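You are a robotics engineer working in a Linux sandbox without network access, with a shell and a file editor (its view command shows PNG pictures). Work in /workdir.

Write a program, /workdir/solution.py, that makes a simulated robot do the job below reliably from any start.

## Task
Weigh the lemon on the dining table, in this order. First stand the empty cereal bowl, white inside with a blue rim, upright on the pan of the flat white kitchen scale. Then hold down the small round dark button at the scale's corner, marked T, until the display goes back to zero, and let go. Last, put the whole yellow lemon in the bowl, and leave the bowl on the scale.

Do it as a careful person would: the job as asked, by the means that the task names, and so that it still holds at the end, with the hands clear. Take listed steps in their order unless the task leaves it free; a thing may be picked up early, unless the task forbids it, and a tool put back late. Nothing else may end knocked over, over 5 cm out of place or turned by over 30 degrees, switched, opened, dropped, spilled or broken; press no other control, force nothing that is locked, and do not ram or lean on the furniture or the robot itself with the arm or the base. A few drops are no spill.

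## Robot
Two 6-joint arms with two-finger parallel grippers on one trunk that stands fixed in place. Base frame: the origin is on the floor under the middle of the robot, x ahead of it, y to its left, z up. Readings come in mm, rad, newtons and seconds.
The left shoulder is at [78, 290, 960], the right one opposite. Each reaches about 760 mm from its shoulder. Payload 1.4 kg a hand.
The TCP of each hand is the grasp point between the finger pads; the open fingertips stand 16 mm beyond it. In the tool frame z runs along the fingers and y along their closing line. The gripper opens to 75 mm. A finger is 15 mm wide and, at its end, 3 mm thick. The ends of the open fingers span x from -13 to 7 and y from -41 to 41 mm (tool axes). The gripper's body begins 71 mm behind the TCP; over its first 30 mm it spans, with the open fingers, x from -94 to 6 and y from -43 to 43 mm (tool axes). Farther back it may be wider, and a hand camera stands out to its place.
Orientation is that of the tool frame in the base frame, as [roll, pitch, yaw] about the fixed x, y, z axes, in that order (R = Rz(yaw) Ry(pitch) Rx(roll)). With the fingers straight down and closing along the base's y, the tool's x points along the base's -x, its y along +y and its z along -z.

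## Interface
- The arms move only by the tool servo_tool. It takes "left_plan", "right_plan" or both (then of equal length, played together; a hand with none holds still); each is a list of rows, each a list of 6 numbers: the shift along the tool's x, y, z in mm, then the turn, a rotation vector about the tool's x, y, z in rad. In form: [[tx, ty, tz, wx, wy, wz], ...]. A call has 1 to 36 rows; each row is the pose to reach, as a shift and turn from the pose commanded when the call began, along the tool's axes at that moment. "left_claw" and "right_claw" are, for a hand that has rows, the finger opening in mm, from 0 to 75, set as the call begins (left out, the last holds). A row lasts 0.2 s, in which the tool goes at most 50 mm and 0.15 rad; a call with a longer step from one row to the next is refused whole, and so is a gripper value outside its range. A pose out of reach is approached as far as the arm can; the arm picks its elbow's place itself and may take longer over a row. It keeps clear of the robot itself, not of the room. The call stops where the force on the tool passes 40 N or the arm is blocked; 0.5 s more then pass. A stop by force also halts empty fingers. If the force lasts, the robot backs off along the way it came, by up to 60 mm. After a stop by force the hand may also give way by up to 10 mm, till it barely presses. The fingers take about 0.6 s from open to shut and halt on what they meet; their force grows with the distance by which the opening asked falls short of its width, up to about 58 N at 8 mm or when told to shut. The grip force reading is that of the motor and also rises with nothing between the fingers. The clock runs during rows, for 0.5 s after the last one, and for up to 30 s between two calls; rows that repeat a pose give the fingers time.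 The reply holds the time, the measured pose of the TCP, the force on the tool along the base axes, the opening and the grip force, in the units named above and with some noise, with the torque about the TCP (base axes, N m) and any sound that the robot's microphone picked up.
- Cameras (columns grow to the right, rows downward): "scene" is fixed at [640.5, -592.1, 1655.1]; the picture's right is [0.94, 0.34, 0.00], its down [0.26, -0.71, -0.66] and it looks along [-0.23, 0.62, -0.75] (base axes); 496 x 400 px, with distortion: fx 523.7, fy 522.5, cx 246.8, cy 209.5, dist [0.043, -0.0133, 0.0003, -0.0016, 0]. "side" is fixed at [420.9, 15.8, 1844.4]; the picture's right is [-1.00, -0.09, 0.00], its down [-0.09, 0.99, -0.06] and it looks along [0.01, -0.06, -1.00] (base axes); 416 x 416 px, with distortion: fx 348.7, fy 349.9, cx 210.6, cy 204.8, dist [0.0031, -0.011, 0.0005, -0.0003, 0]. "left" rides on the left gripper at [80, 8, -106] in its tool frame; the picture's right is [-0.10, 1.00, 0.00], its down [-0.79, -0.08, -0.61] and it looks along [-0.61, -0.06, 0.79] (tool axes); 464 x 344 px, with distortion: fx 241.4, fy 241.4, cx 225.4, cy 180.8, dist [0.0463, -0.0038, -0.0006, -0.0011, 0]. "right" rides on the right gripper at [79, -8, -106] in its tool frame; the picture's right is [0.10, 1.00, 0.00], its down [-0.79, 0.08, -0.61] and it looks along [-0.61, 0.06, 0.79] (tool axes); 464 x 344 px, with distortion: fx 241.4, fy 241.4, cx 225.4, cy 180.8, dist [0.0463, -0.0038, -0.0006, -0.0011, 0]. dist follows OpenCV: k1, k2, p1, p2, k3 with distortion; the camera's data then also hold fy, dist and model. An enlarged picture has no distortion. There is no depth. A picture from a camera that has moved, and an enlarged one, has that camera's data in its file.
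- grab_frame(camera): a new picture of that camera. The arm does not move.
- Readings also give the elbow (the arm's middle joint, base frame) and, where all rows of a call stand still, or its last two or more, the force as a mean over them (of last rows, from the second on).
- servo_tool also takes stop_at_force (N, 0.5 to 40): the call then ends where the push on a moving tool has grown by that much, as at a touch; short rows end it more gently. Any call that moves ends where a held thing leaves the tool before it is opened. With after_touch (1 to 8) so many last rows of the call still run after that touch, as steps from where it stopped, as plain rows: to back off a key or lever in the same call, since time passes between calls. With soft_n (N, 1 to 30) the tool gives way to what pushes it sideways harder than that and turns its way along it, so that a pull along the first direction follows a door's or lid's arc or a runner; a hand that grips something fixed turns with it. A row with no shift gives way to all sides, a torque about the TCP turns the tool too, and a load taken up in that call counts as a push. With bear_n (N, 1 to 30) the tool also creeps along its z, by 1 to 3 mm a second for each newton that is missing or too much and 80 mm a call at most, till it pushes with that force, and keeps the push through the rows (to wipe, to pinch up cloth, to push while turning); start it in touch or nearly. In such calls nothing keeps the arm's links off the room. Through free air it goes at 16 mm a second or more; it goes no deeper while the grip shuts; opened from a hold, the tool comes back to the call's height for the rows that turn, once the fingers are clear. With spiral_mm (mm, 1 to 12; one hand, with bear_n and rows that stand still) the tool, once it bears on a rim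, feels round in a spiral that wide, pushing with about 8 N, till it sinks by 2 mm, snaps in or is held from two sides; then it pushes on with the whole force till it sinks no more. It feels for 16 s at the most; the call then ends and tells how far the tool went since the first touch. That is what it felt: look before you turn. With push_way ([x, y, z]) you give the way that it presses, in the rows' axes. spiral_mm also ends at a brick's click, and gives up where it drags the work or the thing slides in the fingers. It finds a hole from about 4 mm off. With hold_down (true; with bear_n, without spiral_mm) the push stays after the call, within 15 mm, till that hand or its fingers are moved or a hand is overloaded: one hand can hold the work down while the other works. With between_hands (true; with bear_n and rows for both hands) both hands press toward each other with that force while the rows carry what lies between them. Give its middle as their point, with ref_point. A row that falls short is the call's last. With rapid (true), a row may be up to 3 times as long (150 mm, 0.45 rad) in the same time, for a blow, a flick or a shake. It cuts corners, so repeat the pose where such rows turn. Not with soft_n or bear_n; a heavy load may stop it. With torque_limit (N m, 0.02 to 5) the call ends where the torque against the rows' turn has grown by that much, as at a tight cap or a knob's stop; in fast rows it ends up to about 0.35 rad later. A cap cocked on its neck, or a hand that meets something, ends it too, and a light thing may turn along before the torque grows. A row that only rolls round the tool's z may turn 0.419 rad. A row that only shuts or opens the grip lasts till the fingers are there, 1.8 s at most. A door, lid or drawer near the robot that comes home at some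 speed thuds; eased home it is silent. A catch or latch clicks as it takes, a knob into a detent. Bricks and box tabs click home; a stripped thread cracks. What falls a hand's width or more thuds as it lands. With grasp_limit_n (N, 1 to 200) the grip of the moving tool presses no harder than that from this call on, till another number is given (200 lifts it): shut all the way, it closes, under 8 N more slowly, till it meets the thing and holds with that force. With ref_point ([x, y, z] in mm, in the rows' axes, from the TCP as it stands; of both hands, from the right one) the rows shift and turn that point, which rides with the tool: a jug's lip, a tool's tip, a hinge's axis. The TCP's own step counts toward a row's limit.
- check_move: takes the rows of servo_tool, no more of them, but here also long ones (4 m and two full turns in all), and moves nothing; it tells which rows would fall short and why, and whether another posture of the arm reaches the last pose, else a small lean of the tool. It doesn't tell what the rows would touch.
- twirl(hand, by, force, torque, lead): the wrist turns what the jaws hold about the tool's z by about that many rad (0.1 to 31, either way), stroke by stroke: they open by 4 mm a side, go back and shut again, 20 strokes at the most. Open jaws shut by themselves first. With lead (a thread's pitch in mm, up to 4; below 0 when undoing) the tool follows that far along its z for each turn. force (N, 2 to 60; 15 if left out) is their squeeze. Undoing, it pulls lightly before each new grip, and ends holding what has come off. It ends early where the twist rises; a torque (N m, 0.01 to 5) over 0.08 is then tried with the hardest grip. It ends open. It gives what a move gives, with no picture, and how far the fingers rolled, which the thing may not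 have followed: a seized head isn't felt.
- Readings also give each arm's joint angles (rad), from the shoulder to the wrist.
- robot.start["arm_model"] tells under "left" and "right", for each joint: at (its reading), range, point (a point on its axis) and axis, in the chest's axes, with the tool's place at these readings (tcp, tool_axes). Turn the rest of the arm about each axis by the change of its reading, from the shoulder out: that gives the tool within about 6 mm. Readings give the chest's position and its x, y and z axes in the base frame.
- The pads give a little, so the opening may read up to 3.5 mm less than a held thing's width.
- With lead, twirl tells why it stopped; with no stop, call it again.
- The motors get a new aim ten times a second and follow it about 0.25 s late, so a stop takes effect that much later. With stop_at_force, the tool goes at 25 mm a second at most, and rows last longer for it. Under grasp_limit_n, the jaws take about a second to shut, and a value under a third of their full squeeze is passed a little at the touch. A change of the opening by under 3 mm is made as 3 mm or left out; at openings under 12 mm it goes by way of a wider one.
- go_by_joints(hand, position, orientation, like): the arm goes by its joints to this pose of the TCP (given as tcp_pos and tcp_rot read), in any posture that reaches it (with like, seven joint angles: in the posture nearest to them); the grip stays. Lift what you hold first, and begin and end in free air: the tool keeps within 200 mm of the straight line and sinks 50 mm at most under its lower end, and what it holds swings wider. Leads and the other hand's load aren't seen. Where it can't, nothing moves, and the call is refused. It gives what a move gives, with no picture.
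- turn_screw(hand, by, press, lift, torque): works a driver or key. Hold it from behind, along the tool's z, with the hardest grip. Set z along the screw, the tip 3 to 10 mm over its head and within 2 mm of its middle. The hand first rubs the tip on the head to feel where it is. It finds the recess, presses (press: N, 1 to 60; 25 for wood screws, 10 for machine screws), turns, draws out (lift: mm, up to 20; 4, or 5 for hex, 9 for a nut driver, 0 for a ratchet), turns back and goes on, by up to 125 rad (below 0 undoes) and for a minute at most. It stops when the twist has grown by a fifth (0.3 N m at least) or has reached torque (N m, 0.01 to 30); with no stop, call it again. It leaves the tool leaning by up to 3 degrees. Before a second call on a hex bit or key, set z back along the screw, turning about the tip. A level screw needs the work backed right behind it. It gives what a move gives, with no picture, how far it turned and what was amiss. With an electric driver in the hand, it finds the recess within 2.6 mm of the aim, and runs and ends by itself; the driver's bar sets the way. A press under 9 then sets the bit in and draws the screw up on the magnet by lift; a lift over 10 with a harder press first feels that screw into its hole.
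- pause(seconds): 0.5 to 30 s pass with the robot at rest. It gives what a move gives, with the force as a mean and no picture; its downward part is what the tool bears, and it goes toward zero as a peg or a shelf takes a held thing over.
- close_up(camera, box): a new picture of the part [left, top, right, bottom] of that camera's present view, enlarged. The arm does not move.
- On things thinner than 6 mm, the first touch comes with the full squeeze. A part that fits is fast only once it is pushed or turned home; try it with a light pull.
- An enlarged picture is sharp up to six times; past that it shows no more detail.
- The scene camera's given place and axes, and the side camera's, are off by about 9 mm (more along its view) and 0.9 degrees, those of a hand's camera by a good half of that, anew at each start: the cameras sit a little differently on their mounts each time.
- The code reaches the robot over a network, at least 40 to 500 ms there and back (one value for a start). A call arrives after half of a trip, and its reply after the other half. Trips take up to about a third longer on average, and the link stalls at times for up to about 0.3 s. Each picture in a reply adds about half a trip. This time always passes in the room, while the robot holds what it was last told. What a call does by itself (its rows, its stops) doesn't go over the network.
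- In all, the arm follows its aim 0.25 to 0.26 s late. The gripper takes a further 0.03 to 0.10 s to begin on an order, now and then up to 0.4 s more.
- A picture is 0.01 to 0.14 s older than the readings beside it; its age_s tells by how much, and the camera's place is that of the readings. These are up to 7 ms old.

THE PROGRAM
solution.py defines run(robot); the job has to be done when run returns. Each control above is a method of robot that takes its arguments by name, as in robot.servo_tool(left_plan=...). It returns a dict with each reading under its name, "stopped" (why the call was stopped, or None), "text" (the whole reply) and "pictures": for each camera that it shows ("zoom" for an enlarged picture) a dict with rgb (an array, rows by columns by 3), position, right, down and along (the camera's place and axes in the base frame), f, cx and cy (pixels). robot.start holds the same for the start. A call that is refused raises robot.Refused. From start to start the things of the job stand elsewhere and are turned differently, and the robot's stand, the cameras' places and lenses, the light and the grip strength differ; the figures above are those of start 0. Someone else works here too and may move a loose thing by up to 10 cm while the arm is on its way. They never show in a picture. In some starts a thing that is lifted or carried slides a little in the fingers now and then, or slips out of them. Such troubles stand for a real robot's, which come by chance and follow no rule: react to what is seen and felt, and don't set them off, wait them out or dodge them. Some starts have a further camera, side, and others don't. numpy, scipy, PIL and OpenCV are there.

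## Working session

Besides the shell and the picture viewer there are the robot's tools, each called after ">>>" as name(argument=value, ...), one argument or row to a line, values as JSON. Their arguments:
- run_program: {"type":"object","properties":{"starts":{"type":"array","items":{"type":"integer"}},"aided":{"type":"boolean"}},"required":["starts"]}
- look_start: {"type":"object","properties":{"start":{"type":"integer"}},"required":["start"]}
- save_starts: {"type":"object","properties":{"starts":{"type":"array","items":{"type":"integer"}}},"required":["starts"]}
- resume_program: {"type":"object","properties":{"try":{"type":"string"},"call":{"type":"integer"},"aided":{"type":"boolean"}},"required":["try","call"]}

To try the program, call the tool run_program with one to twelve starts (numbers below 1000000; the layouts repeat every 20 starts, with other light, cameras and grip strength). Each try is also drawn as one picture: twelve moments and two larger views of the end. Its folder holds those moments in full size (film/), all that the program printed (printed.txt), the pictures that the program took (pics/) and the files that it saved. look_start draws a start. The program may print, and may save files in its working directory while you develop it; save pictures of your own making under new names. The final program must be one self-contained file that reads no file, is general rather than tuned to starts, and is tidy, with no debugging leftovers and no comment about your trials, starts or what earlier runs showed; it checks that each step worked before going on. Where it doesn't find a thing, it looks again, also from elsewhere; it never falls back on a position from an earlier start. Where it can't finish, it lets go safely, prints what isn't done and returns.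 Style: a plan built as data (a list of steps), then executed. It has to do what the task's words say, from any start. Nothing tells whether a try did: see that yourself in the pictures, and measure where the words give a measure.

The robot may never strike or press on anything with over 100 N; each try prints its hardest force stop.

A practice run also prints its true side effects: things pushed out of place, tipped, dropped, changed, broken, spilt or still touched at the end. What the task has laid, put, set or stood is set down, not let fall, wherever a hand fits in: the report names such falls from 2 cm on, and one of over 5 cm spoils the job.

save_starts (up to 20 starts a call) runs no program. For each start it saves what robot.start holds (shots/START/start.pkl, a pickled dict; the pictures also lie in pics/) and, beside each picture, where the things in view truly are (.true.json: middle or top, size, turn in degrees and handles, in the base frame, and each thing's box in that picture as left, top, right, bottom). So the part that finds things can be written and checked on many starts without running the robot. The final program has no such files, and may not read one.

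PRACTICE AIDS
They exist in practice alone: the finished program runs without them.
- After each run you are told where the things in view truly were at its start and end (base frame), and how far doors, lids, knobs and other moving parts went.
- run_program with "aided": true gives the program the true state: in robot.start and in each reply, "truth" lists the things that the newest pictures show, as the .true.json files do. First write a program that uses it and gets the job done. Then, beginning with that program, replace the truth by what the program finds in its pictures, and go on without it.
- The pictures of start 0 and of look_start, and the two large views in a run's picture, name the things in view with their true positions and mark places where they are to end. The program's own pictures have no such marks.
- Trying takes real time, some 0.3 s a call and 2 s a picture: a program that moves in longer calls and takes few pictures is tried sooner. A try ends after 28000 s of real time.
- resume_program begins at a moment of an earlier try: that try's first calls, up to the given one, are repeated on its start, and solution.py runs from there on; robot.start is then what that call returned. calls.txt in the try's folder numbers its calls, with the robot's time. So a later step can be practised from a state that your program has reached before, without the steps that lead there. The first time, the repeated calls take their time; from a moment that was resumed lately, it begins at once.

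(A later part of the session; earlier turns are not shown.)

```bash
cd /workdir; cat src/c_find.py
```

```text
# ---------------------------------------------------------------- finding things

Edge = namedtuple("Edge", "points outward image sign test")
Fit = namedtuple("Fit", "pose shares found")


def scale_probes(view):
    """Points of the scale with a map of how well a pixel suits them, and their weight."""
    inner = rounded_box(SCALE_HALF - 7, SCALE_CORNER - 7, 25)[0]
    middle = rounded_box(SCALE_HALF - 45, 10, 40)[0] + [15, 0, 0]
    outer = rounded_box(SCALE_HALF + 7, SCALE_CORNER + 7, 25)[0]
    display = DISPLAY + np.array([[x, y, 0] for x in (-6, 6) for y in (-24, -8, 8, 24)])
    other = (1 - view.white) * (1 - view.blue)
    return [(inner, view.white - other, 1.0), (middle, view.white - other, 0.3),
            (outer, other - view.white, 1.0), (display, view.green - 0.3, 0.5),
            (BUTTON + 5 * circle(4), view.dark * ramp(view.blueness, -0.3, -0.2) - 0.3, 0.25)]


def bowl_probes(view):
    rim = cv2.dilate(view.blue * cv2.dilate(view.white, np.ones((7, 7))), np.ones((3, 3)))
    inside = 2 * view.white - 1
    return [(circle(24) * (RIM_RADIUS - 9), inside, 1.0), (circle(8) * 35, inside, 0.4),
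            (circle(24) * (RIM_RADIUS + 9), -inside, 0.7), (circle(36) * RIM_RADIUS, rim, 1.0)]


def lemon_probes(view):
    ripe = view.yellow * ramp(view.redness, 0.24, 0.17)
    return [(np.vstack([circle(8) * 17, circle(3) * 6]), 2 * ripe - 1, 1.0),
            (circle(12) * 52, 1 - 2 * view.yellow, 0.5)]


def weigh_probes(view, probes, blur):
    """A function that scores many poses at once by the colours that their probes fall on."""
    maps = [(points, cv2.GaussianBlur(image * view.free, (0, 0), blur), weight)
            for points, image, weight in probes]

    def score(places, axes):
        total = np.zeros(len(places))
        for points, image, weight in maps:
            spots = places[:, None] + points @ axes.transpose(0, 2, 1)
            total += weight * view.sample(image, view.project(spots)).mean(1)
        return total
    return score


def sweep(view, probes, middle, half, headings, step):
    """The likeliest few level poses in a stretch of the table."""
    score = weigh_probes(view, probes, max(0.7, 0.3 * step * view.pixels_per_mm(middle)))
    offsets = [np.arange(-(extent // step), extent // step + 1) * step for extent in half]
    places = middle + np.array([[x, y, 0] for x in offsets[0] for y in offsets[1]])
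    turns = np.array([turn(UP * angle) for angle in headings])
    scores = np.array([score(places, axes[None]) for axes in turns])
    poses = []
    for _ in range(3):
        which, where = np.unravel_index(scores.argmax(), scores.shape)
        if scores[which, where] <= 0:
            break
        poses.append(Pose(places[where], turns[which]))
        alike = np.cos(np.array(headings) - headings[which]) > 0
        scores[np.ix_(alike, np.linalg.norm(places - places[where], axis=1) < 40)] = 0
    return poses


def home_in(view, probes, pose, spread):
    """Shift and turn a rough pose till its probes fall on the right colours."""
    chance = np.random.default_rng(0)
    mean, scatter = np.zeros(6), np.eye(6)
    for blur in (5.0, 2.5, 1.2):
        score = weigh_probes(view, probes, max(0.7, blur * view.pixels_per_mm(pose.at)))
        for _ in range(4):
            draws = chance.multivariate_normal(mean, scatter, 500)
            moves = draws * spread
            merit = score(pose.at + moves[:, :3], turn(moves[:, 3:]) @ pose.axes)
            best = draws[np.argsort(0.01 * (draws ** 2).sum(1) - merit)[:40]]
            mean, scatter = best.mean(0), 1.2 * np.cov(best.T) + 0.001 * np.eye(6)
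    return moved(pose, mean * spread)


def moved(pose, move):
    return Pose(pose.at + move[:3], turn(move[3:]) @ pose.axes)


def scale_edges(view, pose):
    """The edges of plate, display and button as this view shows them."""
    eye = local(pose, view.camera.at)

    def skirted(points, outward, drop):
        facing = ((eye - points) * outward).sum(1) > 0
        return points - drop * facing[:, None] * UP, outward

    plate = skirted(*rounded_box(SCALE_HALF, SCALE_CORNER, 7), SCALE_PLATE)
    display, outward = rounded_box(DISPLAY_HALF, 0, 4)
    button = skirted(BUTTON + BUTTON_RADIUS * circle(20), circle(20), BUTTON[2])
    red, blue = (np.ascontiguousarray(view.rgb[..., channel]) for channel in (0, 2))
    return [Edge(*plate, blue, -1, (view.white, 1 - view.white)),
            Edge(DISPLAY + display, outward, red, 1, (view.green, view.white)),
            Edge(*button, view.light, 1, (view.dark, view.white))]


def bowl_edges(view, pose):
    """The line where the white inside of the bowl meets its blue rim."""
    radial = circle(90)
    sight = unit(radial * RIM_RADIUS - local(pose, view.camera.at))
    outward = unit(np.cross(sight, np.cross(UP, radial)))
    red = np.ascontiguousarray(view.rgb[..., 0])
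    tint = cv2.dilate(ramp(view.blueness - view.redness, -0.03, 0.1), np.ones((3, 3)))
    return [Edge(radial * RIM_RADIUS - RIM_BEAD * outward, outward, red, -1, (view.white, tint))]


def trace(view, pose, edge, reach):
    """Look across an edge for its step. Gives pixels, normals, which were in view, which found."""
    points = place(pose, edge.points)
    pixels = view.project(points)
    outward = view.project(points + 0.2 * edge.outward @ pose.axes.T) - pixels
    along = view.project(points + 0.2 * np.cross(UP, edge.outward) @ pose.axes.T) - pixels
    along = unit(along + 1e-9)
    normals = along[:, ::-1] * [1, -1]
    normals *= np.where((normals * outward).sum(1) < 0, -1, 1)[:, None]
    steps = np.arange(-reach - 4, reach + 4.1, 0.5)
    line = pixels[:, None] + steps[:, None] * normals[:, None]
    profile = sum(view.sample(edge.image, line + side * along[:, None]) for side in (-1, 0, 1)) / 3
    before, after = profile[:, :-4], profile[:, 4:]
    rise = (edge.sign * (after - before) / (after + before + 40))[:, 4:-4]
    free = view.sample(view.free, line) > 0.99
    inner, outer = (view.sample(image, line) for image in edge.test)
    suits = np.maximum(inner[:, :-12], inner[:, 2:-10]) * np.maximum(outer[:, 12:], outer[:, 9:-3])
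    steps = steps[6:-6]
    merit = rise * (suits > 0.15) * free[:, 2:-10] * free[:, 10:-2]
    best = (np.minimum(merit, 0.05 + 0.3 * merit) * np.exp(-0.5 * (steps / reach) ** 2)).argmax(1)
    rows = np.arange(len(best))
    near = np.clip(best[:, None] + np.arange(-3, 4), 0, len(steps) - 1)
    peak = np.maximum(rise[rows[:, None], near] - 0.5 * rise[rows, best][:, None], 1e-9)
    offset = (peak * steps[near]).sum(1) / peak.sum(1)
    in_view = free[:, len(free[0]) // 2]
    return pixels + offset[:, None] * normals, normals, in_view, merit[rows, best] > 0.02


def fit_edges(view, edges_of, guess, start, spread):
    """The pose near guess whose edges lie on those of the picture, beginning at start."""
    move = np.concatenate([start.at - guess.at, turn_vector(start.axes @ guess.axes.T)]) / spread
    zoom = max(1.0, view.pixels_per_mm(guess.at) / 1.5)
    for reach in np.round(np.array([7, 5, 3, 3, 2]) * zoom):
        pose = moved(guess, move * spread)
        edges = edges_of(view, pose)
        traces = [trace(view, pose, edge, reach) for edge in edges]
        points = np.vstack([edge.points for edge in edges])
        pixels, normals, in_view, found = (np.concatenate(part) for part in zip(*traces))

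        def gaps(trial):
            seen = view.project(place(moved(guess, trial * spread), points))
            return ((seen - pixels) * normals).sum(1)

        for _ in range(4):
            gap = gaps(move)
            slope = np.column_stack([(gaps(move + 1e-3 * e) - gap) / 1e-3 for e in np.eye(6)])
            weight = found / (1 + (gap / (0.25 * reach)) ** 2) / zoom ** 2
            move = move - np.linalg.solve(slope.T * weight @ slope + np.eye(6),
                                          slope.T * weight @ gap + move)
    close = found & in_view & (np.abs(gaps(move)) < 1.2 * zoom)
    cuts = np.cumsum([len(edge.points) for edge in edges])[:-1]
    parts = list(zip(np.split(close, cuts), np.split(in_view, cuts)))
    return Fit(moved(guess, move * spread), [hit.sum() / max(seen.sum(), 1) for hit, seen in parts],
               [hit.mean() for hit, _ in parts])


def spread_of(shift, rise, lean, swing):
    """How far a pose may lie from its guess: mm sideways and up, degrees of lean and heading."""
    return np.array([shift, shift, rise, *np.radians([lean, lean, swing])])


def best_fit(view, probes, edges_of, guesses, spread):
    fits = [fit_edges(view, edges_of, guess, start, spread) for guess in guesses
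            for start in (guess, home_in(view, probes, guess, spread))]
    return sorted(fits, key=lambda fit: -sum(fit.found))


def fit_scale(view, guesses, spread):
    """The scale's pose near one of the guesses, if plate, display and button bear it out."""
    for fit in best_fit(view, scale_probes(view), scale_edges, guesses, spread):
        (plate, display, button), found = fit.shares, fit.found
        if plate > 0.45 and found[0] > 0.15 and max(display, button) > 0.5 and sum(found[1:]) > 0.5:
            return fit.pose
    return None


def fit_bowl(view, guesses, spread):
    """The bowl's pose near one of the guesses; failing that, it may stand askew on something."""
    for allowance in (spread, np.maximum(spread, spread_of(15, 15, 12, 1))):
        for fit in best_fit(view, bowl_probes(view), bowl_edges, guesses, allowance):
            if fit.shares[0] > 0.65 and fit.found[0] > 0.35:
                return fit.pose
    return None


def lemon_outline(view, guess):
    """Sight lines along the edge of the lemon-coloured patch at guess."""
    size = LEMON_RADIUS * view.pixels_per_mm(guess)
    count, parts, stats, middles = cv2.connectedComponentsWithStats(
        ((view.yellow > 0.5) & (view.free > 0)).astype(np.uint8))
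    area = stats[1:, cv2.CC_STAT_AREA] / (np.pi * size ** 2)
    away = np.linalg.norm(middles[1:] - view.project(guess), axis=1) / size
    fitting = (area > 0.3) & (area < 2.5) & (away < 2)
    if not fitting.any():
        return None
    patch = parts == 1 + np.where(fitting, away, np.inf).argmin()
    if np.median(view.redness[patch]) > 0.21 or np.median(view.blueness[patch]) > -0.95:
        return None
    outline = cv2.findContours(patch.astype(np.uint8), cv2.RETR_EXTERNAL, cv2.CHAIN_APPROX_NONE)
    pixels = max(outline[0], key=len)[:, 0].astype(float)
    clear = cv2.erode(view.free, np.ones((5, 5)), borderValue=0)
    pixels = pixels[view.sample(clear, pixels) > 0.5]
    if len(pixels) < 2.5 * size:
        return None
    return view.rays(pixels + 0.5 * unit(pixels - pixels.mean(0)))


def fit_lemon(view, guesses, spread):
    """The lemon's pose, with x along its length, at the first guess that shows its outline."""
    for guess in guesses:
        rays = lemon_outline(view, guess.at)
        pose = None if rays is None else fit_lemon_outline(view, rays, guess, spread)
        if pose:
            return pose
    return None


def fit_lemon_outline(view, rays, guess, spread):
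    radii = np.array([LEMON_HALF_LENGTH, LEMON_RADIUS, LEMON_RADIUS])
    grain = max(1.5, 1 / view.pixels_per_mm(guess.at)) * np.sqrt(len(rays) / 25)

    def gaps(pose):
        eye, lines = local(pose, view.camera.at) / radii, unit(rays @ pose.axes / radii)
        return (np.linalg.norm(np.cross(lines, eye), axis=1) - 1) * LEMON_RADIUS

    def pose_of(trial):
        return Pose(guess.at + trial[:3], turn(UP * trial[3]) @ guess.axes)

    def misfit(trial):
        return np.concatenate([gaps(pose_of(trial)) / grain, trial[:3] / spread[:3]])

    middle = unit(rays.mean(0))
    start = view.camera.at + middle * (middle @ (guess.at - view.camera.at)) - guess.at
    best = min((least_squares(misfit, [*start, angle]) for angle in (0, 1, -1)),
               key=lambda result: result.cost)
    pose = pose_of(best.x)
    return pose if np.median(np.abs(gaps(pose))) < 3 else None


def read_display(view, scale):
    """Whether the display shows "zero" or a "weight"; None if it can't be read."""
    across, down = np.meshgrid(np.arange(-28.5, 28.6, 0.25), np.arange(-11, 11.1, 0.25))
    face = DISPLAY + np.stack([-down, -across, 0 * down], axis=-1)
    pixels = view.project(place(scale, face))
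    free, light = view.sample(view.free, pixels) > 0.99, view.sample(view.light, pixels)
    if free.mean() < 0.97 or view.sample(view.green, pixels).mean() < 0.3:
        return None
    light = cv2.GaussianBlur(np.where(free, light, np.median(light)), (0, 0), 1.0)
    light /= cv2.morphologyEx(light, cv2.MORPH_CLOSE, np.ones((21, 21)))
    ink = (light < (np.percentile(light, 2) + np.median(light)) / 2).astype(np.uint8)
    _, parts, stats, _ = cv2.connectedComponentsWithStats(ink)
    glyphs = sorted((left, width, height, label)
                    for label, (left, _, width, height, area) in enumerate(stats)
                    if label and area > 60)
    if len(glyphs) < 2 or np.percentile(light, 2) > 0.8:
        return None
    if glyphs[-1][0] + glyphs[-1][1] - glyphs[0][0] > 4 * 31:
        return "weight"
    gaps = cv2.connectedComponentsWithStats((parts != glyphs[0][3]).astype(np.uint8))[2][2:]
    ring = len(gaps) == 1 and gaps[0, cv2.CC_STAT_HEIGHT] > 0.45 * glyphs[0][2]
    return "zero" if len(glyphs) == 2 and ring else None


Thing = namedtuple("Thing", "name height radius probes fit step headings widths")
SCALE = Thing("scale", SCALE_HEIGHT, 150, scale_probes, fit_scale, 12, 24, None)
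BOWL = Thing("bowl", BOWL_DEPTH, 100, bowl_probes, fit_bowl, 7, 1, (1, 13))
LEMON = Thing("lemon", LEMON_RADIUS, 60, lemon_probes, fit_lemon, 7, 1, (35, 68))
```

```bash
cd /workdir; cat src/d_arm.py src/e_plan.py
```

```text
# ---------------------------------------------------------------- arms and cameras

class Arm:
    """One arm with its camera.

    The hand does not quite lie where it is read. `skew` and `offset` are the turn and the shift
    between the two, as its camera last saw them; poses handed in and out allow for both.
    """

    def __init__(self, robot, side):
        self.robot, self.side, self.reply = robot, side, robot.start
        model = robot.start["arm_model"][side]
        chest = Pose(np.array(robot.start["chest position"]), np.array(robot.start["chest axes"]).T)
        self.real = np.linalg.norm(model["axis"], axis=1) > 0.5
        self.zero, self.limits = np.array(model["at"])[self.real], np.array(model["range"])[self.real]
        self.pivots = place(chest, np.array(model["point"])[self.real])
        self.spindles = unit(np.array(model["axis"])[self.real] @ chest.axes.T)
        axes = Rotation.from_matrix(np.transpose(model["tool_axes"])).as_matrix()
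        self.hand = compose(chest, Pose(np.array(model["tcp"]), axes))
        self.skew, self.offset = np.eye(3), np.zeros(3)
        picture = robot.start["pictures"][side]
        self.gains = white_balance(picture["rgb"])
        self.given_mount = self.mount = compose(inverse(self.tool), picture_pose(picture))
        self.brightest = picture["rgb"]
        self.calibrated = False

    @property
    def tool(self):
        axes = Rotation.from_euler("xyz", self.reply[self.side + "_tcp_rot"]).as_matrix()
        return Pose(self.offset + self.reply[self.side + "_tcp_pos"], self.skew @ axes)

    @property
    def joints(self):
        return np.array(self.reply[self.side + "_joint angles"])[self.real]

    @property
    def gap(self):
        return self.reply[self.side + "_finger_gap"]

    def bearing(self, point):
        return heading(point - self.pivots[0])

    def forward(self, joints):
        """Tool poses for rows of joint angles, with each joint's axis and a point on it."""
        link = Pose(np.tile(self.offset, (len(joints), 1)), np.tile(np.eye(3), (len(joints), 1, 1)))
        spindles, pivots = [], []
        for spindle, pivot, angle in zip(self.spindles, self.pivots, (joints - self.zero).T):
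            spindles.append(link.axes @ spindle)
            pivots.append(link.at + link.axes @ pivot)
            swing = turn(angle[:, None] * spindle)
            link = compose(link, Pose(pivot - swing @ pivot, swing))
        tool = compose(link, self.hand)
        return Pose(tool.at, self.skew @ tool.axes), np.stack(spindles, 1), np.stack(pivots, 1)

    def solve(self, poses):
        """Joint angles for tool poses, and whether they reach them."""
        at, axes = np.reshape(poses.at, (-1, 3)), np.reshape(poses.axes, (-1, 3, 3))
        joints = np.tile([0, 0.6, 1.6, 0.6, np.pi / 2, 0], (len(at), 1))
        for _ in range(30):
            tool, spindles, pivots = self.forward(joints)
            twist = turn_vector(axes @ tool.axes.transpose(0, 2, 1)) @ self.skew
            error = np.hstack([at - tool.at, 200 * twist])
            rate = np.concatenate([np.cross(spindles, tool.at[:, None] - pivots), 200 * spindles], 2)
            step = np.linalg.solve(rate @ rate.transpose(0, 2, 1) + 100 * np.eye(6),
                                   rate @ error[..., None])[..., 0]
            step /= np.maximum(1, np.abs(step).max(1, keepdims=True) / 0.4)
            joints = np.clip(joints + step, *self.limits.T)
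        return joints, np.linalg.norm(error, axis=1) < 1

    def strain(self, poses):
        """A cost for each pose: zero at ease, about one near a limit, huge out of reach."""
        joints, reached = self.solve(poses)
        room = np.minimum(joints - self.limits[:, 0], self.limits[:, 1] - joints)
        tight = ramp(room, 0.22, 0.0) ** 2
        stretched = ramp(joints[:, 2], 1.0, 0.2) ** 2
        return np.where(reached, 3 * (tight.sum(1) + stretched), 1e3)

    def servo(self, rows, opening=None, **options):
        if opening is not None:
            options[self.side + "_claw"] = float(opening)
        self.reply = self.robot.servo_tool(**{self.side + "_plan": np.asarray(rows).tolist()}, **options)
        return self.reply["stopped"]

    def follow(self, path, **options):
        """Run through tool poses, one a row."""
        origin = self.tool
        for first in range(0, len(path.at), 34):
            part = pick(path, slice(first, first + 34))
            rows = np.hstack([(part.at - origin.at) @ self.skew.T @ origin.axes,
                              turn_vector(origin.axes.T @ part.axes)])
            stopped = self.servo(np.vstack([rows, rows[-1:]]), **options)
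            origin = pick(part, -1)
            if stopped:
                raise Trouble(f"the {self.side} arm stopped: {stopped}")
            if "out of reach" in self.reply["text"] and length(self.tool.at - origin.at) > 12:
                raise Trouble(f"a place is out of the {self.side} arm's reach")

    def line(self, target, pace):
        tool = self.tool
        swing = turn_vector(target.axes @ tool.axes.T)
        count = int(max(length(target.at - tool.at) / pace, length(swing) / min(0.1, pace / 200))) + 1
        shares = np.arange(1, count + 1)[:, None] / count
        return Pose(tool.at + shares * (target.at - tool.at), turn(shares * swing) @ tool.axes)

    def move(self, target, pace=20.0, **options):
        """Go straight to a pose, at so many mm a row."""
        self.follow(self.line(target, pace), **options)

    def settle(self, target, within=2.0, pace=12.0, **options):
        """Go to a pose, and make up for what the soft joints fall short."""
        for _ in range(3):
            self.move(target, pace, **options)
            if length(self.tool.at - target.at) < within:
                break

    def travel(self, target, **options):
        """Swing to a pose joint by joint, no lower on the way than at either end."""
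        (goal,), (reached,) = self.solve(target)
        if not reached:
            raise Trouble(f"a place is out of the {self.side} arm's reach")
        shares = np.linspace(0, 1, 61)[:, None]
        path = self.forward(self.joints + shares * (goal - self.joints))[0]
        path.at[:] += (1 - shares) * (self.tool.at - path.at[0])
        path.at[:, 2] = np.maximum(path.at[:, 2], min(self.tool.at[2], target.at[2]))
        strides = np.maximum(
            np.linalg.norm(np.diff(path.at, axis=0), axis=1) / 30,
            np.linalg.norm(turn_vector(path.axes[1:] @ path.axes[:-1].transpose(0, 2, 1)), axis=1) / 0.09)
        count = int(60 * strides.max()) + 1
        rows = np.round(np.arange(1, count + 1) * 60 / count).astype(int)
        self.follow(pick(path, rows), **options)

    def grip(self, opening, force=200):
        self.servo(np.zeros((7, 6)), opening, grasp_limit_n=force)

    def pause(self, seconds):
        self.reply = self.robot.pause(seconds=seconds)

    def view_of(self, picture):
        read = compose(picture_pose(picture), inverse(self.given_mount))
        tool = Pose(read.at + self.offset, self.skew @ read.axes)
        view = View(picture, self.gains, compose(tool, self.mount))
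        view.hide_gripper(tool, self.gap)
        return view

    def look(self):
        picture = self.robot.grab_frame(camera=self.side)["pictures"][self.side]
        if not self.calibrated and self.gap > OPEN - 1:
            self.brightest = np.maximum(self.brightest, picture["rgb"])
            fingers = View({**picture, "rgb": self.brightest}, self.gains, self.given_mount)
            mount = camera_mount(fingers, OPEN)
            self.mount, self.calibrated = mount or self.mount, mount is not None
        return self.view_of(picture)

    def look_closer(self, box):
        return self.view_of(self.robot.close_up(camera=self.side, box=box)["pictures"]["zoom"])

    def true_up(self, seen, known):
        """Correct skew and offset so that a thing seen at one pose lies at its known one."""
        correction, tool = compose(known, inverse(seen)), self.tool
        self.skew = correction.axes @ self.skew
        self.offset = self.offset + place(correction, tool.at) - tool.at


class RoomCamera:
    """A fixed camera."""

    def __init__(self, robot, name):
        self.robot, self.name = robot, name
        self.gains = white_balance(robot.start["pictures"][name]["rgb"])
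        self.correction = Pose(np.zeros(3), np.eye(3))

    def view_of(self, picture):
        return View(picture, self.gains, compose(self.correction, picture_pose(picture)))

    def look(self):
        return self.view_of(self.robot.grab_frame(camera=self.name)["pictures"][self.name])

    def look_closer(self, box):
        return self.view_of(self.robot.close_up(camera=self.name, box=box)["pictures"]["zoom"])

    def true_up(self, seen, known):
        self.correction = compose(compose(known, inverse(seen)), self.correction)

# ---------------------------------------------------------------- choosing poses

def gripper_points(gap):
    """Points on the outside of fingers, body and camera, in the tool's frame."""
    shares = np.linspace(0, 1, 4)[:, None, None, None]
    fingers = finger_sections(gap)
    fingers = np.concatenate([fingers, (fingers[:, :, :2] + fingers[:, :, 2:]) / 2], axis=2)
    lengthwise = (1 - shares[..., None]) * fingers[:, :-1] + shares[..., None] * fingers[:, 1:]
    low, high = body_corners(gap)[[0, -1]]
    body = [[x, y, high[2]] for x in np.linspace(low[0], high[0], 6) for y in np.linspace(low[1], high[1], 8)]
    camera = [[x, y, z] for x in (40, 70, 100) for y in (-25, 25) for z in (-125, -88)]
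    return np.vstack([lengthwise.reshape(-1, 3), body, camera])


def distance_to_bowl(bowl, points):
    inside = local(bowl, points)
    flat = np.stack([np.hypot(inside[..., 0], inside[..., 1]), inside[..., 2]], axis=-1)
    distances = []
    for start, way in zip(BOWL_PROFILE, np.diff(BOWL_PROFILE, axis=0)):
        share = np.clip((flat - start) @ way / (way @ way), 0, 1)
        distances.append(np.linalg.norm(flat - start - share[..., None] * way, axis=-1))
    return np.min(distances, axis=0) - RIM_BEAD


def distance_to_scale(scale, points):
    inside = local(scale, points)
    beyond = np.concatenate([np.abs(inside[..., :2]) - SCALE_HALF, inside[..., 2:]], axis=-1)
    return np.linalg.norm(np.maximum(beyond, 0), axis=-1) + np.minimum(beyond.max(-1), 0)


def distance_to_lemon(lemon, points):
    return np.linalg.norm(points - lemon.at, axis=-1) - LEMON_HALF_LENGTH


DISTANCE_TO = {SCALE: distance_to_scale, BOWL: distance_to_bowl, LEMON: distance_to_lemon}
HULL = {BOWL: np.vstack([circle(32) * (radius + 3) + UP * z for radius, z in BOWL_PROFILE[1:]]),
        LEMON: np.vstack([33 * (np.cos(up) * circle(12) + np.sin(up) * UP) for up in np.linspace(-1.2, 1.2, 5)])}


def clearance(poses, gap, distance_to):
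    """How near the gripper comes to something in each of these poses."""
    return distance_to(poses.at[:, None] + gripper_points(gap) @ poses.axes.transpose(0, 2, 1)).min(1)


def crowding(distance, wanted):
    return 6 * np.clip(1 - distance / wanted, 0, 3) ** 2


def tool_axes(bearing, leans, rolls):
    """Fingers down, leaned outward along bearing and rolled, for all pairs of these degrees."""
    lean, roll = (np.radians(grid.ravel()) for grid in np.meshgrid(leans, rolls))
    axes = (turn(UP * bearing) @ turn(np.outer(-lean, [0, 1, 0])) @ np.diag([-1.0, 1.0, -1.0])
            @ turn(np.outer(roll, UP)))
    return axes, lean, roll


def cheapest(options, purpose):
    """Of several (arm, poses, costs), the arm and the pose that cost least."""
    arm, poses, costs = min(options, key=lambda option: option[2].min())
    if costs.min() > 40:
        raise Trouble(f"no arm has the reach and the room to {purpose}")
    return arm, pick(poses, costs.argmin())


def lookouts(arm, point, height):
    """Poses at about this height whose camera shows the point clear of the fingers."""
    axes, lean, roll = tool_axes(arm.bearing(point), np.arange(-10, 46, 5), [-20, 0, 20])
    sight = axes @ (arm.mount.axes @ unit(np.array([0, -0.3, 1])))
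    camera = axes @ arm.mount.at
    reach = (height + camera[:, 2] - point[2]) / -sight[:, 2]
    poses = Pose(point - reach[:, None] * sight - camera, axes)
    return arm, poses, arm.strain(poses) + np.abs(lean) + np.abs(roll)


def bowl_grips(bearings, side, pitch):
    """Tool poses in the bowl's frame that pinch its wall at these bearings from its middle."""
    outward = level(bearings)
    down = -np.cos(WALL_SLOPE) * UP - np.sin(WALL_SLOPE) * outward
    closing = side * (np.cos(WALL_SLOPE) * outward - np.sin(WALL_SLOPE) * UP)
    axes = np.stack([np.cross(closing, down), closing, down], axis=-1) @ turn([0, pitch, 0])
    return Pose(RIM_RADIUS * outward + 14 * down - axes @ WALL_PAD, axes)


def bowl_seat(scale):
    """Where the middle of the bowl's rim is when it stands on the pan."""
    return place(scale, PAN) + UP * BOWL_DEPTH


def bowl_drops(arm, grip, scale):
    """Poses that stand the bowl, held by this grip, on the pan; short of its middle if need be."""
    seat = bowl_seat(scale)
    bearing = arm.bearing(seat)
    spin, short = (grid.ravel() for grid in np.meshgrid(np.radians(np.arange(-80, 81, 10)), [0, 7, 14, 28]))
    bowls = Pose(seat - np.outer(short, level(bearing)),
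                 turn(np.outer(spin + bearing + np.pi - heading(grip.at), UP)))
    poses = compose(bowls, grip)
    costs = arm.strain(poses) + arm.strain(shifted(poses, UP * CARRY)) + short / 5 + 0.3 * np.abs(spin)
    return arm, poses, costs


def bowl_grasps(arm, bowl, scale, distance_to):
    """Ways to take the bowl by its wall so that it can also be stood on the scale."""
    offsets = np.radians(np.arange(-80, 81, 10))
    toward = heading(local(bowl, arm.pivots[0]))
    at, axes, costs = [], [], []
    for side in (1, -1):
        for pitch in np.radians([0, -10, -20]):
            grips = bowl_grips(toward + offsets, side, pitch)
            grasps = compose(bowl, grips)
            facing = unit(bowl_seat(scale) - bowl.at) @ grasps.axes[:, :, 0].T
            at.append(grasps.at)
            axes.append(grasps.axes)
            costs.append(arm.strain(grasps) + 0.5 * arm.strain(backed(grasps, BOWL_HOVER))
                         + bowl_drops(arm, pick(grips, 0), scale)[2].min()
                         + crowding(clearance(grasps, BOWL_OPENING, distance_to), 15)
                         + 2 * abs(pitch) + 0.3 * np.abs(offsets) + 0.3 * facing)
    return arm, Pose(np.concatenate(at), np.concatenate(axes)), np.concatenate(costs)


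def lowest_tip(axes):
    """The part of the shut fingers' end that touches a level surface first, from the TCP."""
    corners = finger_sections(0)[:, 0].reshape(-1, 3) @ np.swapaxes(axes, -1, -2)
    weights = np.exp((corners[..., 2:].min(-2, keepdims=True) - corners[..., 2:]) / 1.0)
    return (corners * weights).sum(-2) / weights.sum(-2)


def button_presses(arm, scale, bowl):
    """Poses that set the shut fingers on the button, clear of the bowl, the display in sight."""
    button = place(scale, BUTTON)
    axes, lean, _ = tool_axes(arm.bearing(button), np.arange(0, 36, 5), np.arange(-100, 101, 10))
    poses = Pose(button - lowest_tip(axes), axes)
    cameras = compose(poses, arm.mount)
    corners = place(scale, DISPLAY + [[x, y, 0] for x in (-14, 14) for y in (-34, 34)])
    seen = (corners - cameras.at[:, None]) @ cameras.axes
    across, down = (seen[..., axis] / np.maximum(seen[..., 2], 1) for axis in (0, 1))
    tip = local(arm.mount, FINGERTIP)
    behind_fingers = down - tip[1] / tip[2] - 1.1 * (np.abs(across - tip[0] / tip[2]) - 0.1)
    hidden = np.max([np.abs(across) - 0.85, -down - 0.68, down - 0.3, behind_fingers], axis=(0, 2))
    shares = np.linspace(0, 1, 12)[:, None, None]
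    sight_lines = (1 - shares) * cameras.at + shares * place(scale, DISPLAY + [14, 0, 0])
    costs = (arm.strain(poses) + arm.strain(shifted(poses, UP * BUTTON_HOVER)) + 3 * lean
             + crowding(clearance(poses, 0, lambda points: distance_to_bowl(bowl, points)), 25)
             + crowding(distance_to_bowl(bowl, sight_lines).min(0), 10) + 3 * ramp(hidden, -0.05, 0.1))
    return arm, poses, costs


def lemon_grasps(arm, lemon, distance_to):
    """Poses that take the lemon from above, best across its length."""
    axes, lean, _ = tool_axes(arm.bearing(lemon.at), np.arange(0, 41, 5), np.arange(-100, 101, 10))
    poses = Pose(lemon.at - axes @ LEMON_PAD, axes)
    room = np.min([clearance(backed(poses, back), OPEN, distance_to) for back in (0, 20, 40)], axis=0)
    costs = (arm.strain(poses) + arm.strain(backed(poses, LEMON_HOVER)) + crowding(room, 12)
             + 2 * lean + 2 * np.abs(axes[:, 2, 1]) + 1.5 * (axes[:, :, 1] @ lemon.axes[:, 0]) ** 2)
    return arm, poses, costs


def lemon_seat(bowl):
    """Where the lemon's middle is when it lies in the bowl."""
    return bowl.at + UP * (BOWL_FLOOR + LEMON_RADIUS - BOWL_DEPTH)


def lemon_drops(arm, bowl, held_at):
    """Poses that lay the lemon, held at this point of the tool, in the bowl."""
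    seat = lemon_seat(bowl)
    axes, lean, _ = tool_axes(arm.bearing(seat), np.arange(0, 46, 5), np.arange(-100, 101, 10))
    poses = Pose(seat + 2 * UP - axes @ held_at, axes)
    room = clearance(poses, arm.gap + LET_GO, lambda points: distance_to_bowl(bowl, points))
    swing = np.linalg.norm(turn_vector(axes @ arm.tool.axes.T), axis=1)
    costs = (arm.strain(poses) + arm.strain(shifted(poses, UP * OVER_RIM)) + crowding(room, 14)
             + 2 * lean + np.abs(axes[:, 2, 1]) + 0.3 * swing)
    return arm, poses, costs
```

```bash
cd /workdir; cat src/f_job.py; cat dev/wrap.py; ls dev runs
```

```text
# ---------------------------------------------------------------- the job

Hold = namedtuple("Hold", "thing grip taken_at")


def standing(pose, height):
    """The level pose at this height over the table that has the place and heading of pose."""
    return Pose(np.array([*pose.at[:2], TABLE + height]), turn(UP * heading(pose.axes[:, 0])))


def no_lower(pose, height):
    return shifted(pose, UP * max(0.0, TABLE + height - pose.at[2]))


def search(eye, thing, middle, half):
    """Look for a thing in a stretch of the table, and at each likely spot more closely."""
    view = eye.look()
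    headings = np.linspace(0, 2 * np.pi, thing.headings, endpoint=False)
    middle = np.array([*middle[:2], TABLE + thing.height])
    for guess in sweep(view, thing.probes(view), middle, half, headings, thing.step):
        box, sight = view.box_round(guess.at, thing.radius), view.camera.at - guess.at
        on_scale = shifted(guess, sight * SCALE_HEIGHT / sight[2])
        pose = box and thing.fit(eye.look_closer(box), [guess, on_scale], spread_of(15, 12, 4, 8))
        if pose:
            return pose
    return None


class Job:
    """What is known of the table, with the actions and checks that the plan is made of."""

    def __init__(self, robot):
        self.robot = robot
        self.arms = [Arm(robot, side) for side in ("left", "right")]
        self.cameras = [RoomCamera(robot, name) for name in ("scene", "side")
                        if name in robot.start["pictures"]]
        self.arm = None
        self.known, self.trued, self.parked = {}, set(), set()
        self.hold = None
        self.presses, self.tared = 0, False

    # ---- moving about

    def rise(self):
        """Draw the hand at work back along its fingers to a safe height."""
        tool = self.arm.tool
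        short = TABLE + SAFE_HEIGHT - tool.at[2]
        if short > 20:
            self.arm.move(backed(tool, short / max(-tool.axes[2, 2], 0.7)))

    def park(self, arm):
        if arm not in self.parked:
            self.arm, outward = arm, np.sign(arm.pivots[0, 1])
            self.rise()
            spot = np.array([*arm.pivots[0, :2], TABLE]) + [230, 50 * outward, 215]
            arm.travel(Pose(spot, tool_axes(arm.bearing(spot), [10], [0])[0][0]), opening=OPEN)
            self.parked.add(arm)

    def approach(self, arm, hover, opening):
        """Bring an empty hand to a pose from above, with the other one out of its way."""
        for other in self.arms:
            if other is not arm:
                self.park(other)
        self.arm = arm
        self.parked.discard(arm)
        self.rise()
        arm.travel(no_lower(hover, SAFE_HEIGHT), opening=opening)
        arm.settle(hover, within=6)

    def room(self, *things):
        """A function that tells how far points are from the table and these things on it."""
        def distance_to(points):
            distances = [points[..., 2] - TABLE]
            for thing in things:
                distances.append(DISTANCE_TO[thing](self.known[thing], points))
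            return np.min(distances, axis=0)
        return distance_to

    # ---- seeing

    def find(self, thing):
        """Look for a thing with the fixed cameras, and then with each hand from above."""
        for camera in self.cameras:
            pose = search(camera, thing, TABLE_MIDDLE, TABLE_HALF)
            if pose:
                return camera, pose
        for ahead, aside in ((0, 0), (0, 1), (0, -1), (1, 0.5), (1, -0.5), (-1, 0.5), (-1, -0.5)):
            spot = TABLE_MIDDLE + [130 * ahead, 280 * aside, 0]
            arm, hover = cheapest([lookouts(arm, spot, TABLE + 220) for arm in self.arms], "look round")
            self.approach(arm, hover, OPEN)
            pose = search(arm, thing, spot, (200, 200))
            if pose:
                return arm, pose
        raise Trouble(f"the {thing.name} is nowhere to be seen")

    def survey(self):
        self.clear_hands()
        if SCALE not in self.known:
            self.trued.clear()
            eye, seen = self.find(SCALE)
            self.known = {SCALE: standing(seen, SCALE_HEIGHT)}
            for camera in self.cameras:
                sighted = seen if camera is eye else search(camera, SCALE, seen.at, (60, 60))
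                if sighted:
                    camera.true_up(sighted, self.known[SCALE])
        for thing in (BOWL, LEMON):
            if thing not in self.known:
                self.known[thing] = self.find(thing)[1]

    def hand_view(self, *hidden):
        view = self.arm.look()
        for thing in hidden:
            pose = self.known[thing]
            if self.hold and self.hold.thing is thing:
                pose = compose(self.arm.tool, inverse(self.hold.grip))
            view.hide(place(pose, HULL[thing]))
        return view

    def seek(self, thing, view, spread):
        """A thing's pose in a hand's picture: where it is expected, or else near there."""
        guess = self.known[thing]
        pose = thing.fit(view, [guess], spread)
        if pose is None:
            guesses = sweep(view, thing.probes(view), guess.at, (130, 130),
                            [heading(guess.axes[:, 0])], thing.step)
            pose = thing.fit(view, guesses, spread)
        return pose

    def sight(self, thing):
        """Bring a thing's place up to date. Gives how far that is from the last one."""
        spread = spread_of(15, 8, 4, 1) if thing is BOWL else spread_of(30, 2, 1, 1)
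        pose = self.seek(thing, self.hand_view(), spread)
        before = self.known.pop(thing)
        if pose is None:
            raise Trouble(f"the {thing.name} is not where it was")
        self.known[thing] = pose
        return length(pose.at - before.at)

    def sight_scale(self, spread):
        """True the arm up by the scale, which serves as the landmark. Tells if it was seen."""
        seen = self.seek(SCALE, self.hand_view(BOWL), spread)
        if seen is None:
            return False
        known = self.known[SCALE]
        swing = length(turn_vector(seen.axes @ known.axes.T))
        if length(seen.at - known.at) > 65 or swing > np.radians(12):
            self.known.clear()
            raise Trouble("the scale has been moved")
        self.arm.true_up(seen, known)
        return True

    def get_bearings(self, arm):
        """Before its first task, an arm looks at its own fingers and at the scale."""
        if arm in self.trued:
            return
        for height, ahead in ((150, -35), (190, -20), (120, -60), (220, -70)):
            spot = place(self.known[SCALE], np.array([ahead, 0, 0]))
            self.approach(arm, cheapest([lookouts(arm, spot, TABLE + height)], "see the scale")[1], OPEN)
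            if self.sight_scale(spread_of(25, 20, 4, 6)) and arm.calibrated:
                self.trued.add(arm)
                return
        self.known.clear()
        raise Trouble(f"the {arm.side} hand's camera can't make out the scale and the fingers")

    def display(self):
        """What the display shows, by the first camera that can read it."""
        scale = self.known[SCALE]
        for eye in (self.arm, *self.cameras):
            view = self.hand_view(BOWL) if eye is self.arm else eye.look()
            if eye is not self.arm:
                box = view.box_round(place(scale, DISPLAY), 110)
                view = box and eye.look_closer(box)
            seen = view and self.seek(SCALE, view, spread_of(8, 8, 2, 2))
            shown = seen and read_display(view, seen)
            if shown:
                return shown
        return None

    # ---- taking hold

    def line_up(self, thing, options, hover, opening):
        """Come down toward a thing in stages, looking at it anew at each. Gives the grasp."""
        for _ in range(4):
            arm, grasp = cheapest([options(arm) for arm in self.arms], f"take the {thing.name}")
            self.get_bearings(arm)
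            planned_for = self.known[thing]
            self.approach(arm, backed(grasp, hover), opening)
            for distance, leeway in ((hover, 18), (0.4 * hover, 10)):
                arm.settle(backed(grasp, distance), within=4)
                if self.sight(thing) > leeway:
                    break
                seen = self.known[thing]
                if thing is BOWL:
                    grasp = compose(compose(seen, inverse(planned_for)), grasp)
                else:
                    grasp = shifted(grasp, seen.at - planned_for.at)
                planned_for = seen
            else:
                return grasp
        raise Trouble(f"the {thing.name} does not stay put")

    def take(self, thing, grasp, squeeze):
        arm = self.arm
        arm.settle(backed(grasp, 28), within=2)
        arm.move(grasp, pace=8, stop_at_force=30)
        arm.settle(grasp, within=2.5, pace=6)
        arm.grip(0, squeeze)
        self.hold = Hold(thing, compose(inverse(self.known[thing]), arm.tool), arm.tool)
        if not self.holding():
            raise Trouble(f"the fingers missed the {thing.name}")

    def check_hold(self):
        """See that the thing is still in the fingers, and how it lies there now."""
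        arm, thing = self.arm, self.hold.thing
        expected = compose(arm.tool, inverse(self.hold.grip))
        spread = spread_of(6, 6, 8, 0.1) if thing is BOWL else spread_of(4, 4, 1, 1)
        seen = thing.fit(arm.look(), [expected], spread)
        if not self.holding():
            raise Trouble(f"the {thing.name} has slipped out")
        if seen and length(seen.at - expected.at) < 35:
            self.hold = self.hold._replace(grip=compose(inverse(seen), arm.tool))

    def holding(self):
        least, most = self.hold.thing.widths
        return least < self.arm.gap < most

    def let_go(self):
        arm, thing = self.arm, self.hold.thing
        self.known[thing] = compose(arm.tool, inverse(self.hold.grip))
        arm.grip(BOWL_OPENING if thing is BOWL else min(OPEN, max(arm.gap, 2 * LEMON_RADIUS) + LET_GO))
        self.hold = None

    def recover(self):
        """After a setback: put back what is held, draw the hand away, and look again."""
        if self.hold:
            thing, taken_at = self.hold.thing, self.hold.taken_at
            try:
                if self.holding() and length(self.arm.tool.at - taken_at.at) > 5:
                    height = max(self.arm.tool.at[2], taken_at.at[2] + CARRY) - TABLE
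                    self.arm.move(no_lower(self.arm.tool, height))
                    self.arm.move(no_lower(taken_at, height))
                    self.arm.move(taken_at, pace=8, stop_at_force=20)
            finally:
                self.let_go()
                del self.known[thing]
        if self.arm:
            self.rise()

    # ---- the bowl

    def take_bowl(self):
        def options(arm):
            return bowl_grasps(arm, self.known[BOWL], self.known[SCALE], self.room(SCALE, LEMON))

        self.take(BOWL, self.line_up(BOWL, options, BOWL_HOVER, BOWL_OPENING), BOWL_SQUEEZE)

    def stand_bowl_on_pan(self):
        arm, scale, start = self.arm, self.known[SCALE], self.known[BOWL].at
        way = start + np.linspace(0, 1, 20)[:, None] * (bowl_seat(scale) - start)
        lemon_near = np.linalg.norm((way - self.known[LEMON].at)[:, :2], axis=1).min() < 105
        floor = TABLE + (2 * LEMON_RADIUS if lemon_near else SCALE_HEIGHT)
        lift = floor + CARRY + BOWL_DEPTH - start[2]
        arm.settle(shifted(arm.tool, UP * lift), within=5, pace=10)
        self.check_hold()
        drop = cheapest([bowl_drops(arm, self.hold.grip, scale)], "stand the bowl on the pan")[1]
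        seat = compose(drop, inverse(self.hold.grip))
        arm.move(shifted(drop, UP * (floor + CARRY - scale.at[2])), pace=16)
        self.check_hold()
        self.sight_scale(spread_of(8, 6, 1.5, 1.5))
        drop = compose(seat, self.hold.grip)
        arm.settle(shifted(drop, UP * 10), within=3, pace=8)
        arm.settle(shifted(drop, -4 * UP), within=1.5, pace=4)
        self.let_go()
        arm.move(backed(arm.tool, BOWL_HOVER), pace=14)
        self.sight(BOWL)

    def bowl_on_pan(self):
        bowl, seat = self.known[BOWL], bowl_seat(self.known[SCALE])
        return (flat_distance(bowl.at, seat) < 21 and abs(bowl.at[2] - seat[2]) < 12
                and tilt(bowl) < np.radians(8))

    # ---- the button

    def aim_at_button(self):
        """Bring the shut fingers to just over the button."""
        scale, bowl = self.known[SCALE], self.known[BOWL]
        arm, press = cheapest([button_presses(arm, scale, bowl) for arm in self.arms], "press T")
        self.get_bearings(arm)
        self.approach(arm, shifted(press, UP * BUTTON_HOVER), 0)
        for height in (BUTTON_HOVER, 14):
            arm.settle(shifted(press, UP * height), within=2.5, pace=8)
            if not self.sight_scale(spread_of(8, 8, 2, 2)):
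                self.trued.discard(arm)
                raise Trouble("the button is not to be seen")
        arm.settle(shifted(press, UP * 4), within=1.5, pace=4)

    def hold_button(self):
        """Push till the button clicks, hold it down while watching the display, and let go.

        The scale may wait for the finger to leave before it shows the zero, so the hold has a
        time limit, and only what the display shows afterwards counts.
        """
        arm, above = self.arm, shifted(self.arm.tool, UP * 25)
        downward = (-UP @ arm.skew.T @ arm.tool.axes).tolist()
        for push in BUTTON_PUSHES[min(self.presses, 2):]:
            stopped = arm.servo(np.zeros((15, 6)), bear_n=push, hold_down=True, push_way=downward)
            if stopped or "click" in arm.reply.get("heard", ""):
                break
        self.presses += 1
        for _ in range(2):
            arm.pause(2)
            if self.display() == "zero":
                break
        arm.move(shifted(above, UP * GIVE * push))
        arm.settle(above, within=8)
        for _ in range(2):
            arm.pause(1.5)
            self.tared = self.display() == "zero"
            if self.tared:
                return
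        raise Trouble("the display has not gone back to zero")

    # ---- the lemon

    def take_lemon(self):
        def options(arm):
            return lemon_grasps(arm, self.known[LEMON], self.room(SCALE, BOWL))

        self.take(LEMON, self.line_up(LEMON, options, LEMON_HOVER, OPEN), LEMON_SQUEEZE)

    def lay_lemon_in_bowl(self):
        arm = self.arm
        arm.move(shifted(arm.tool, UP * 1.5 * CARRY), pace=10)
        self.check_hold()
        bowl = self.known[BOWL]
        drop = cheapest([lemon_drops(arm, bowl, inverse(self.hold.grip).at)], "reach into the bowl")[1]
        over = shifted(drop, UP * OVER_RIM)
        away = (arm.tool.at - over.at) * [1, 1, 0]
        beside = min(1.0, (RIM_RADIUS + LEMON_RADIUS + 30) / length(away))
        arm.move(Pose(over.at + beside * away, arm.tool.axes), pace=16)
        arm.settle(over, within=5, pace=16)
        self.check_hold()
        bowl = self.seek(BOWL, self.hand_view(LEMON), spread_of(12, 5, 2, 1))
        self.known[BOWL] = bowl or self.known[BOWL]
        if not self.bowl_on_pan():
            raise Trouble("the bowl has left the pan")
        held_at = inverse(self.hold.grip).at
        drop = Pose(lemon_seat(self.known[BOWL]) + 2 * UP - drop.axes @ held_at, drop.axes)
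        arm.settle(shifted(drop, UP * 35), within=3, pace=12)
        arm.settle(drop, within=3, pace=6)
        self.let_go()
        arm.move(shifted(arm.tool, UP * OVER_RIM), pace=12)
        self.sight(BOWL)
        self.sight(LEMON)

    def lemon_in_bowl(self):
        return flat_distance(self.known[LEMON].at, self.known[BOWL].at) < 55

    # ---- the end

    def clear_hands(self):
        for arm in sorted(self.arms, key=lambda arm: arm is not self.arm):
            self.park(arm)


Step = namedtuple("Step", "goal actions done")
PLAN = [
    Step("find the scale, the bowl and the lemon", [Job.survey], lambda job: len(job.known) == 3),
    Step("stand the bowl on the scale", [Job.take_bowl, Job.stand_bowl_on_pan], Job.bowl_on_pan),
    Step("hold T till the display shows zero", [Job.aim_at_button, Job.hold_button], lambda job: job.tared),
    Step("put the lemon in the bowl", [Job.take_lemon, Job.lay_lemon_in_bowl], Job.lemon_in_bowl),
    Step("take the hands away", [Job.clear_hands], lambda job: len(job.parked) == 2),
]


def run(robot):
    """Always work on the first step whose result is not there, till there is none."""
    job = Job(robot)
    setbacks = 0
    while True:
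        step = next((step for step in PLAN if not step.done(job)), None)
        if step is None:
            print("Done: the lemon is in the bowl, on the tared scale.")
            return
        if setbacks == SETBACKS:
            print("Not done:", "; ".join(later.goal for later in PLAN[PLAN.index(step):]))
            return
        try:
            for action in step.actions:
                action(job)
            if not step.done(job):
                raise Trouble("the result is not as it should be")
        except (Trouble, robot.Refused) as trouble:
            print(f"Setback in '{step.goal}': {trouble}")
            setbacks += 1
            try:
                job.recover()
            except (Trouble, robot.Refused) as trouble:
                print(f"Setback in letting go: {trouble}")


# ================================================================ DEV WRAPPER (not in the final file)
import pickle as _pickle, time as _time, traceback as _tb
np.set_printoptions(precision=1, suppress=True, linewidth=200)
DEV = globals().get("DEV", {})
_job_run = run
_STATE = {}

class _Proxy:
    def __init__(self, robot):
        self._r = robot; self.Refused = robot.Refused
        self.start = dict(robot.start)
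        if DEV.get("noside"):
            self.start["pictures"] = {k: v for k, v in robot.start["pictures"].items() if k != "side"}
        self.log = [("start", {}, robot.start)]
        self.truth = {}
        self._note(robot.start)
    def _note(self, r):
        for t in r.get("truth", None) or []:
            self.truth[t["name"]] = t
    def __getattr__(self, name):
        f = getattr(self._r, name)
        def call(**kw):
            try:
                r = f(**kw)
            except self.Refused as e:
                self.log.append((name, kw, {"refused": str(e)})); print("   REFUSED", name, e); raise
            self.log.append((name, kw, r)); self._note(r)
            n = len(self.log) - 1
            if name == "servo_tool":
                side = "left" if "left_plan" in kw else "right"
                rows = np.array(kw[side + "_plan"])
                opt = {k: v for k, v in kw.items() if not k.endswith("_plan") and k != "push_way"}
                print(f"   {n} t{r['time']:.0f} {side[0]} n{len(rows)} d{length(rows[-1,:3]):.0f} w{np.degrees(length(rows[-1,3:])):.0f} -> {np.array(r[side+'_tcp_pos'])} F{np.array(r[side+'_ft_force'])} gap {r[side+'_finger_gap']} {opt or ''} {r['stopped'] or ''}",
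                      *[k for k in r if "reach" in k], r.get("heard", ""))
            else:
                print(f"   {n} {name} {kw}")
            return r
        return call

def _true(name):
    t = _STATE["p"].truth.get(name)
    return None if t is None else np.array(t["centre"])

_NAMES = {"bowl": ("cereal bowl", 28), "lemon": ("lemon", 0), "scale": ("kitchen scale", 9)}
def _vs_truth(job, thing, pose):
    s, t = _true("kitchen scale"), _true(_NAMES[thing.name][0])
    if s is None or t is None or SCALE not in job.known: return ""
    return f"err {local(job.known[SCALE], pose.at) - (t + UP * _NAMES[thing.name][1] - s - UP * 9)}"

def _trace(cls, name, after=None):
    f = getattr(cls, name)
    def g(self, *a, **k):
        if after is None: print(f"{cls.__name__}.{name}")
        r = f(self, *a, **k)
        if after: print(f" {name}:", after(self, r, *a))
        return r
    setattr(cls, name, g)

def _pp(p): return None if p is None else f"{p.at} tilt {np.degrees(tilt(p)):.1f}"
_trace(Job, "seek", lambda j, r, thing, *a: f"{thing.name} {_pp(r)} " + (_vs_truth(j, thing, r) if r else ""))
_trace(Job, "find", lambda j, r, thing: f"{thing.name} {_pp(r[1])} " + _vs_truth(j, thing, r[1]))
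_trace(Job, "display", lambda j, r, *a: r)
_trace(Job, "check_hold", lambda j, r: f"in tool {inverse(j.hold.grip).at} " + _pp(compose(j.arm.tool, inverse(j.hold.grip))) + _vs_truth(j, j.hold.thing, compose(j.arm.tool, inverse(j.hold.grip))))
_trace(Arm, "true_up", lambda a, r, *x: f"{a.side} skew {np.degrees(turn_vector(a.skew))} offset {a.offset} mount {a.mount.at - a.given_mount.at} {a.calibrated}")
for _s in PLAN:
    for _i, _a in enumerate(_s.actions):
        def _w(job, _a=_a):
            _STATE["job"] = job
            print("==", _a.__name__); _a(job)
        _s.actions[_i] = _w
_trace(Job, "recover")

def run(robot):
    p = _STATE["p"] = _Proxy(robot)
    t0 = _time.process_time()
    try:
        _job_run(p)
    except Exception:
        print("CRASH", _tb.format_exc())
    finally:
        print("cpu", round(_time.process_time() - t0, 1), "calls", len(p.log))
        if not DEV.get("replay"):
            _pickle.dump(p.log, open("log.pkl", "wb"))
dev:
col.py
explib.py
feat.py
kin.py
left.png
lib.py
m2.py
m3.py
meas.py
mont.py
right.png
scene0.png
scene1.png
scene2.png
sh.py
show.png
show.py
side.png
t1.py
t_apex.py
t_dims.py
t_disp.py
t_fixed.py
t_hand.py
t_k.py
t_plan.py
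wrap.py

runs:
003_start0
004_start9
005_start1
006_start1
007_start1
008_start1
009_start0
009_start11
009_start3
009_start5
```

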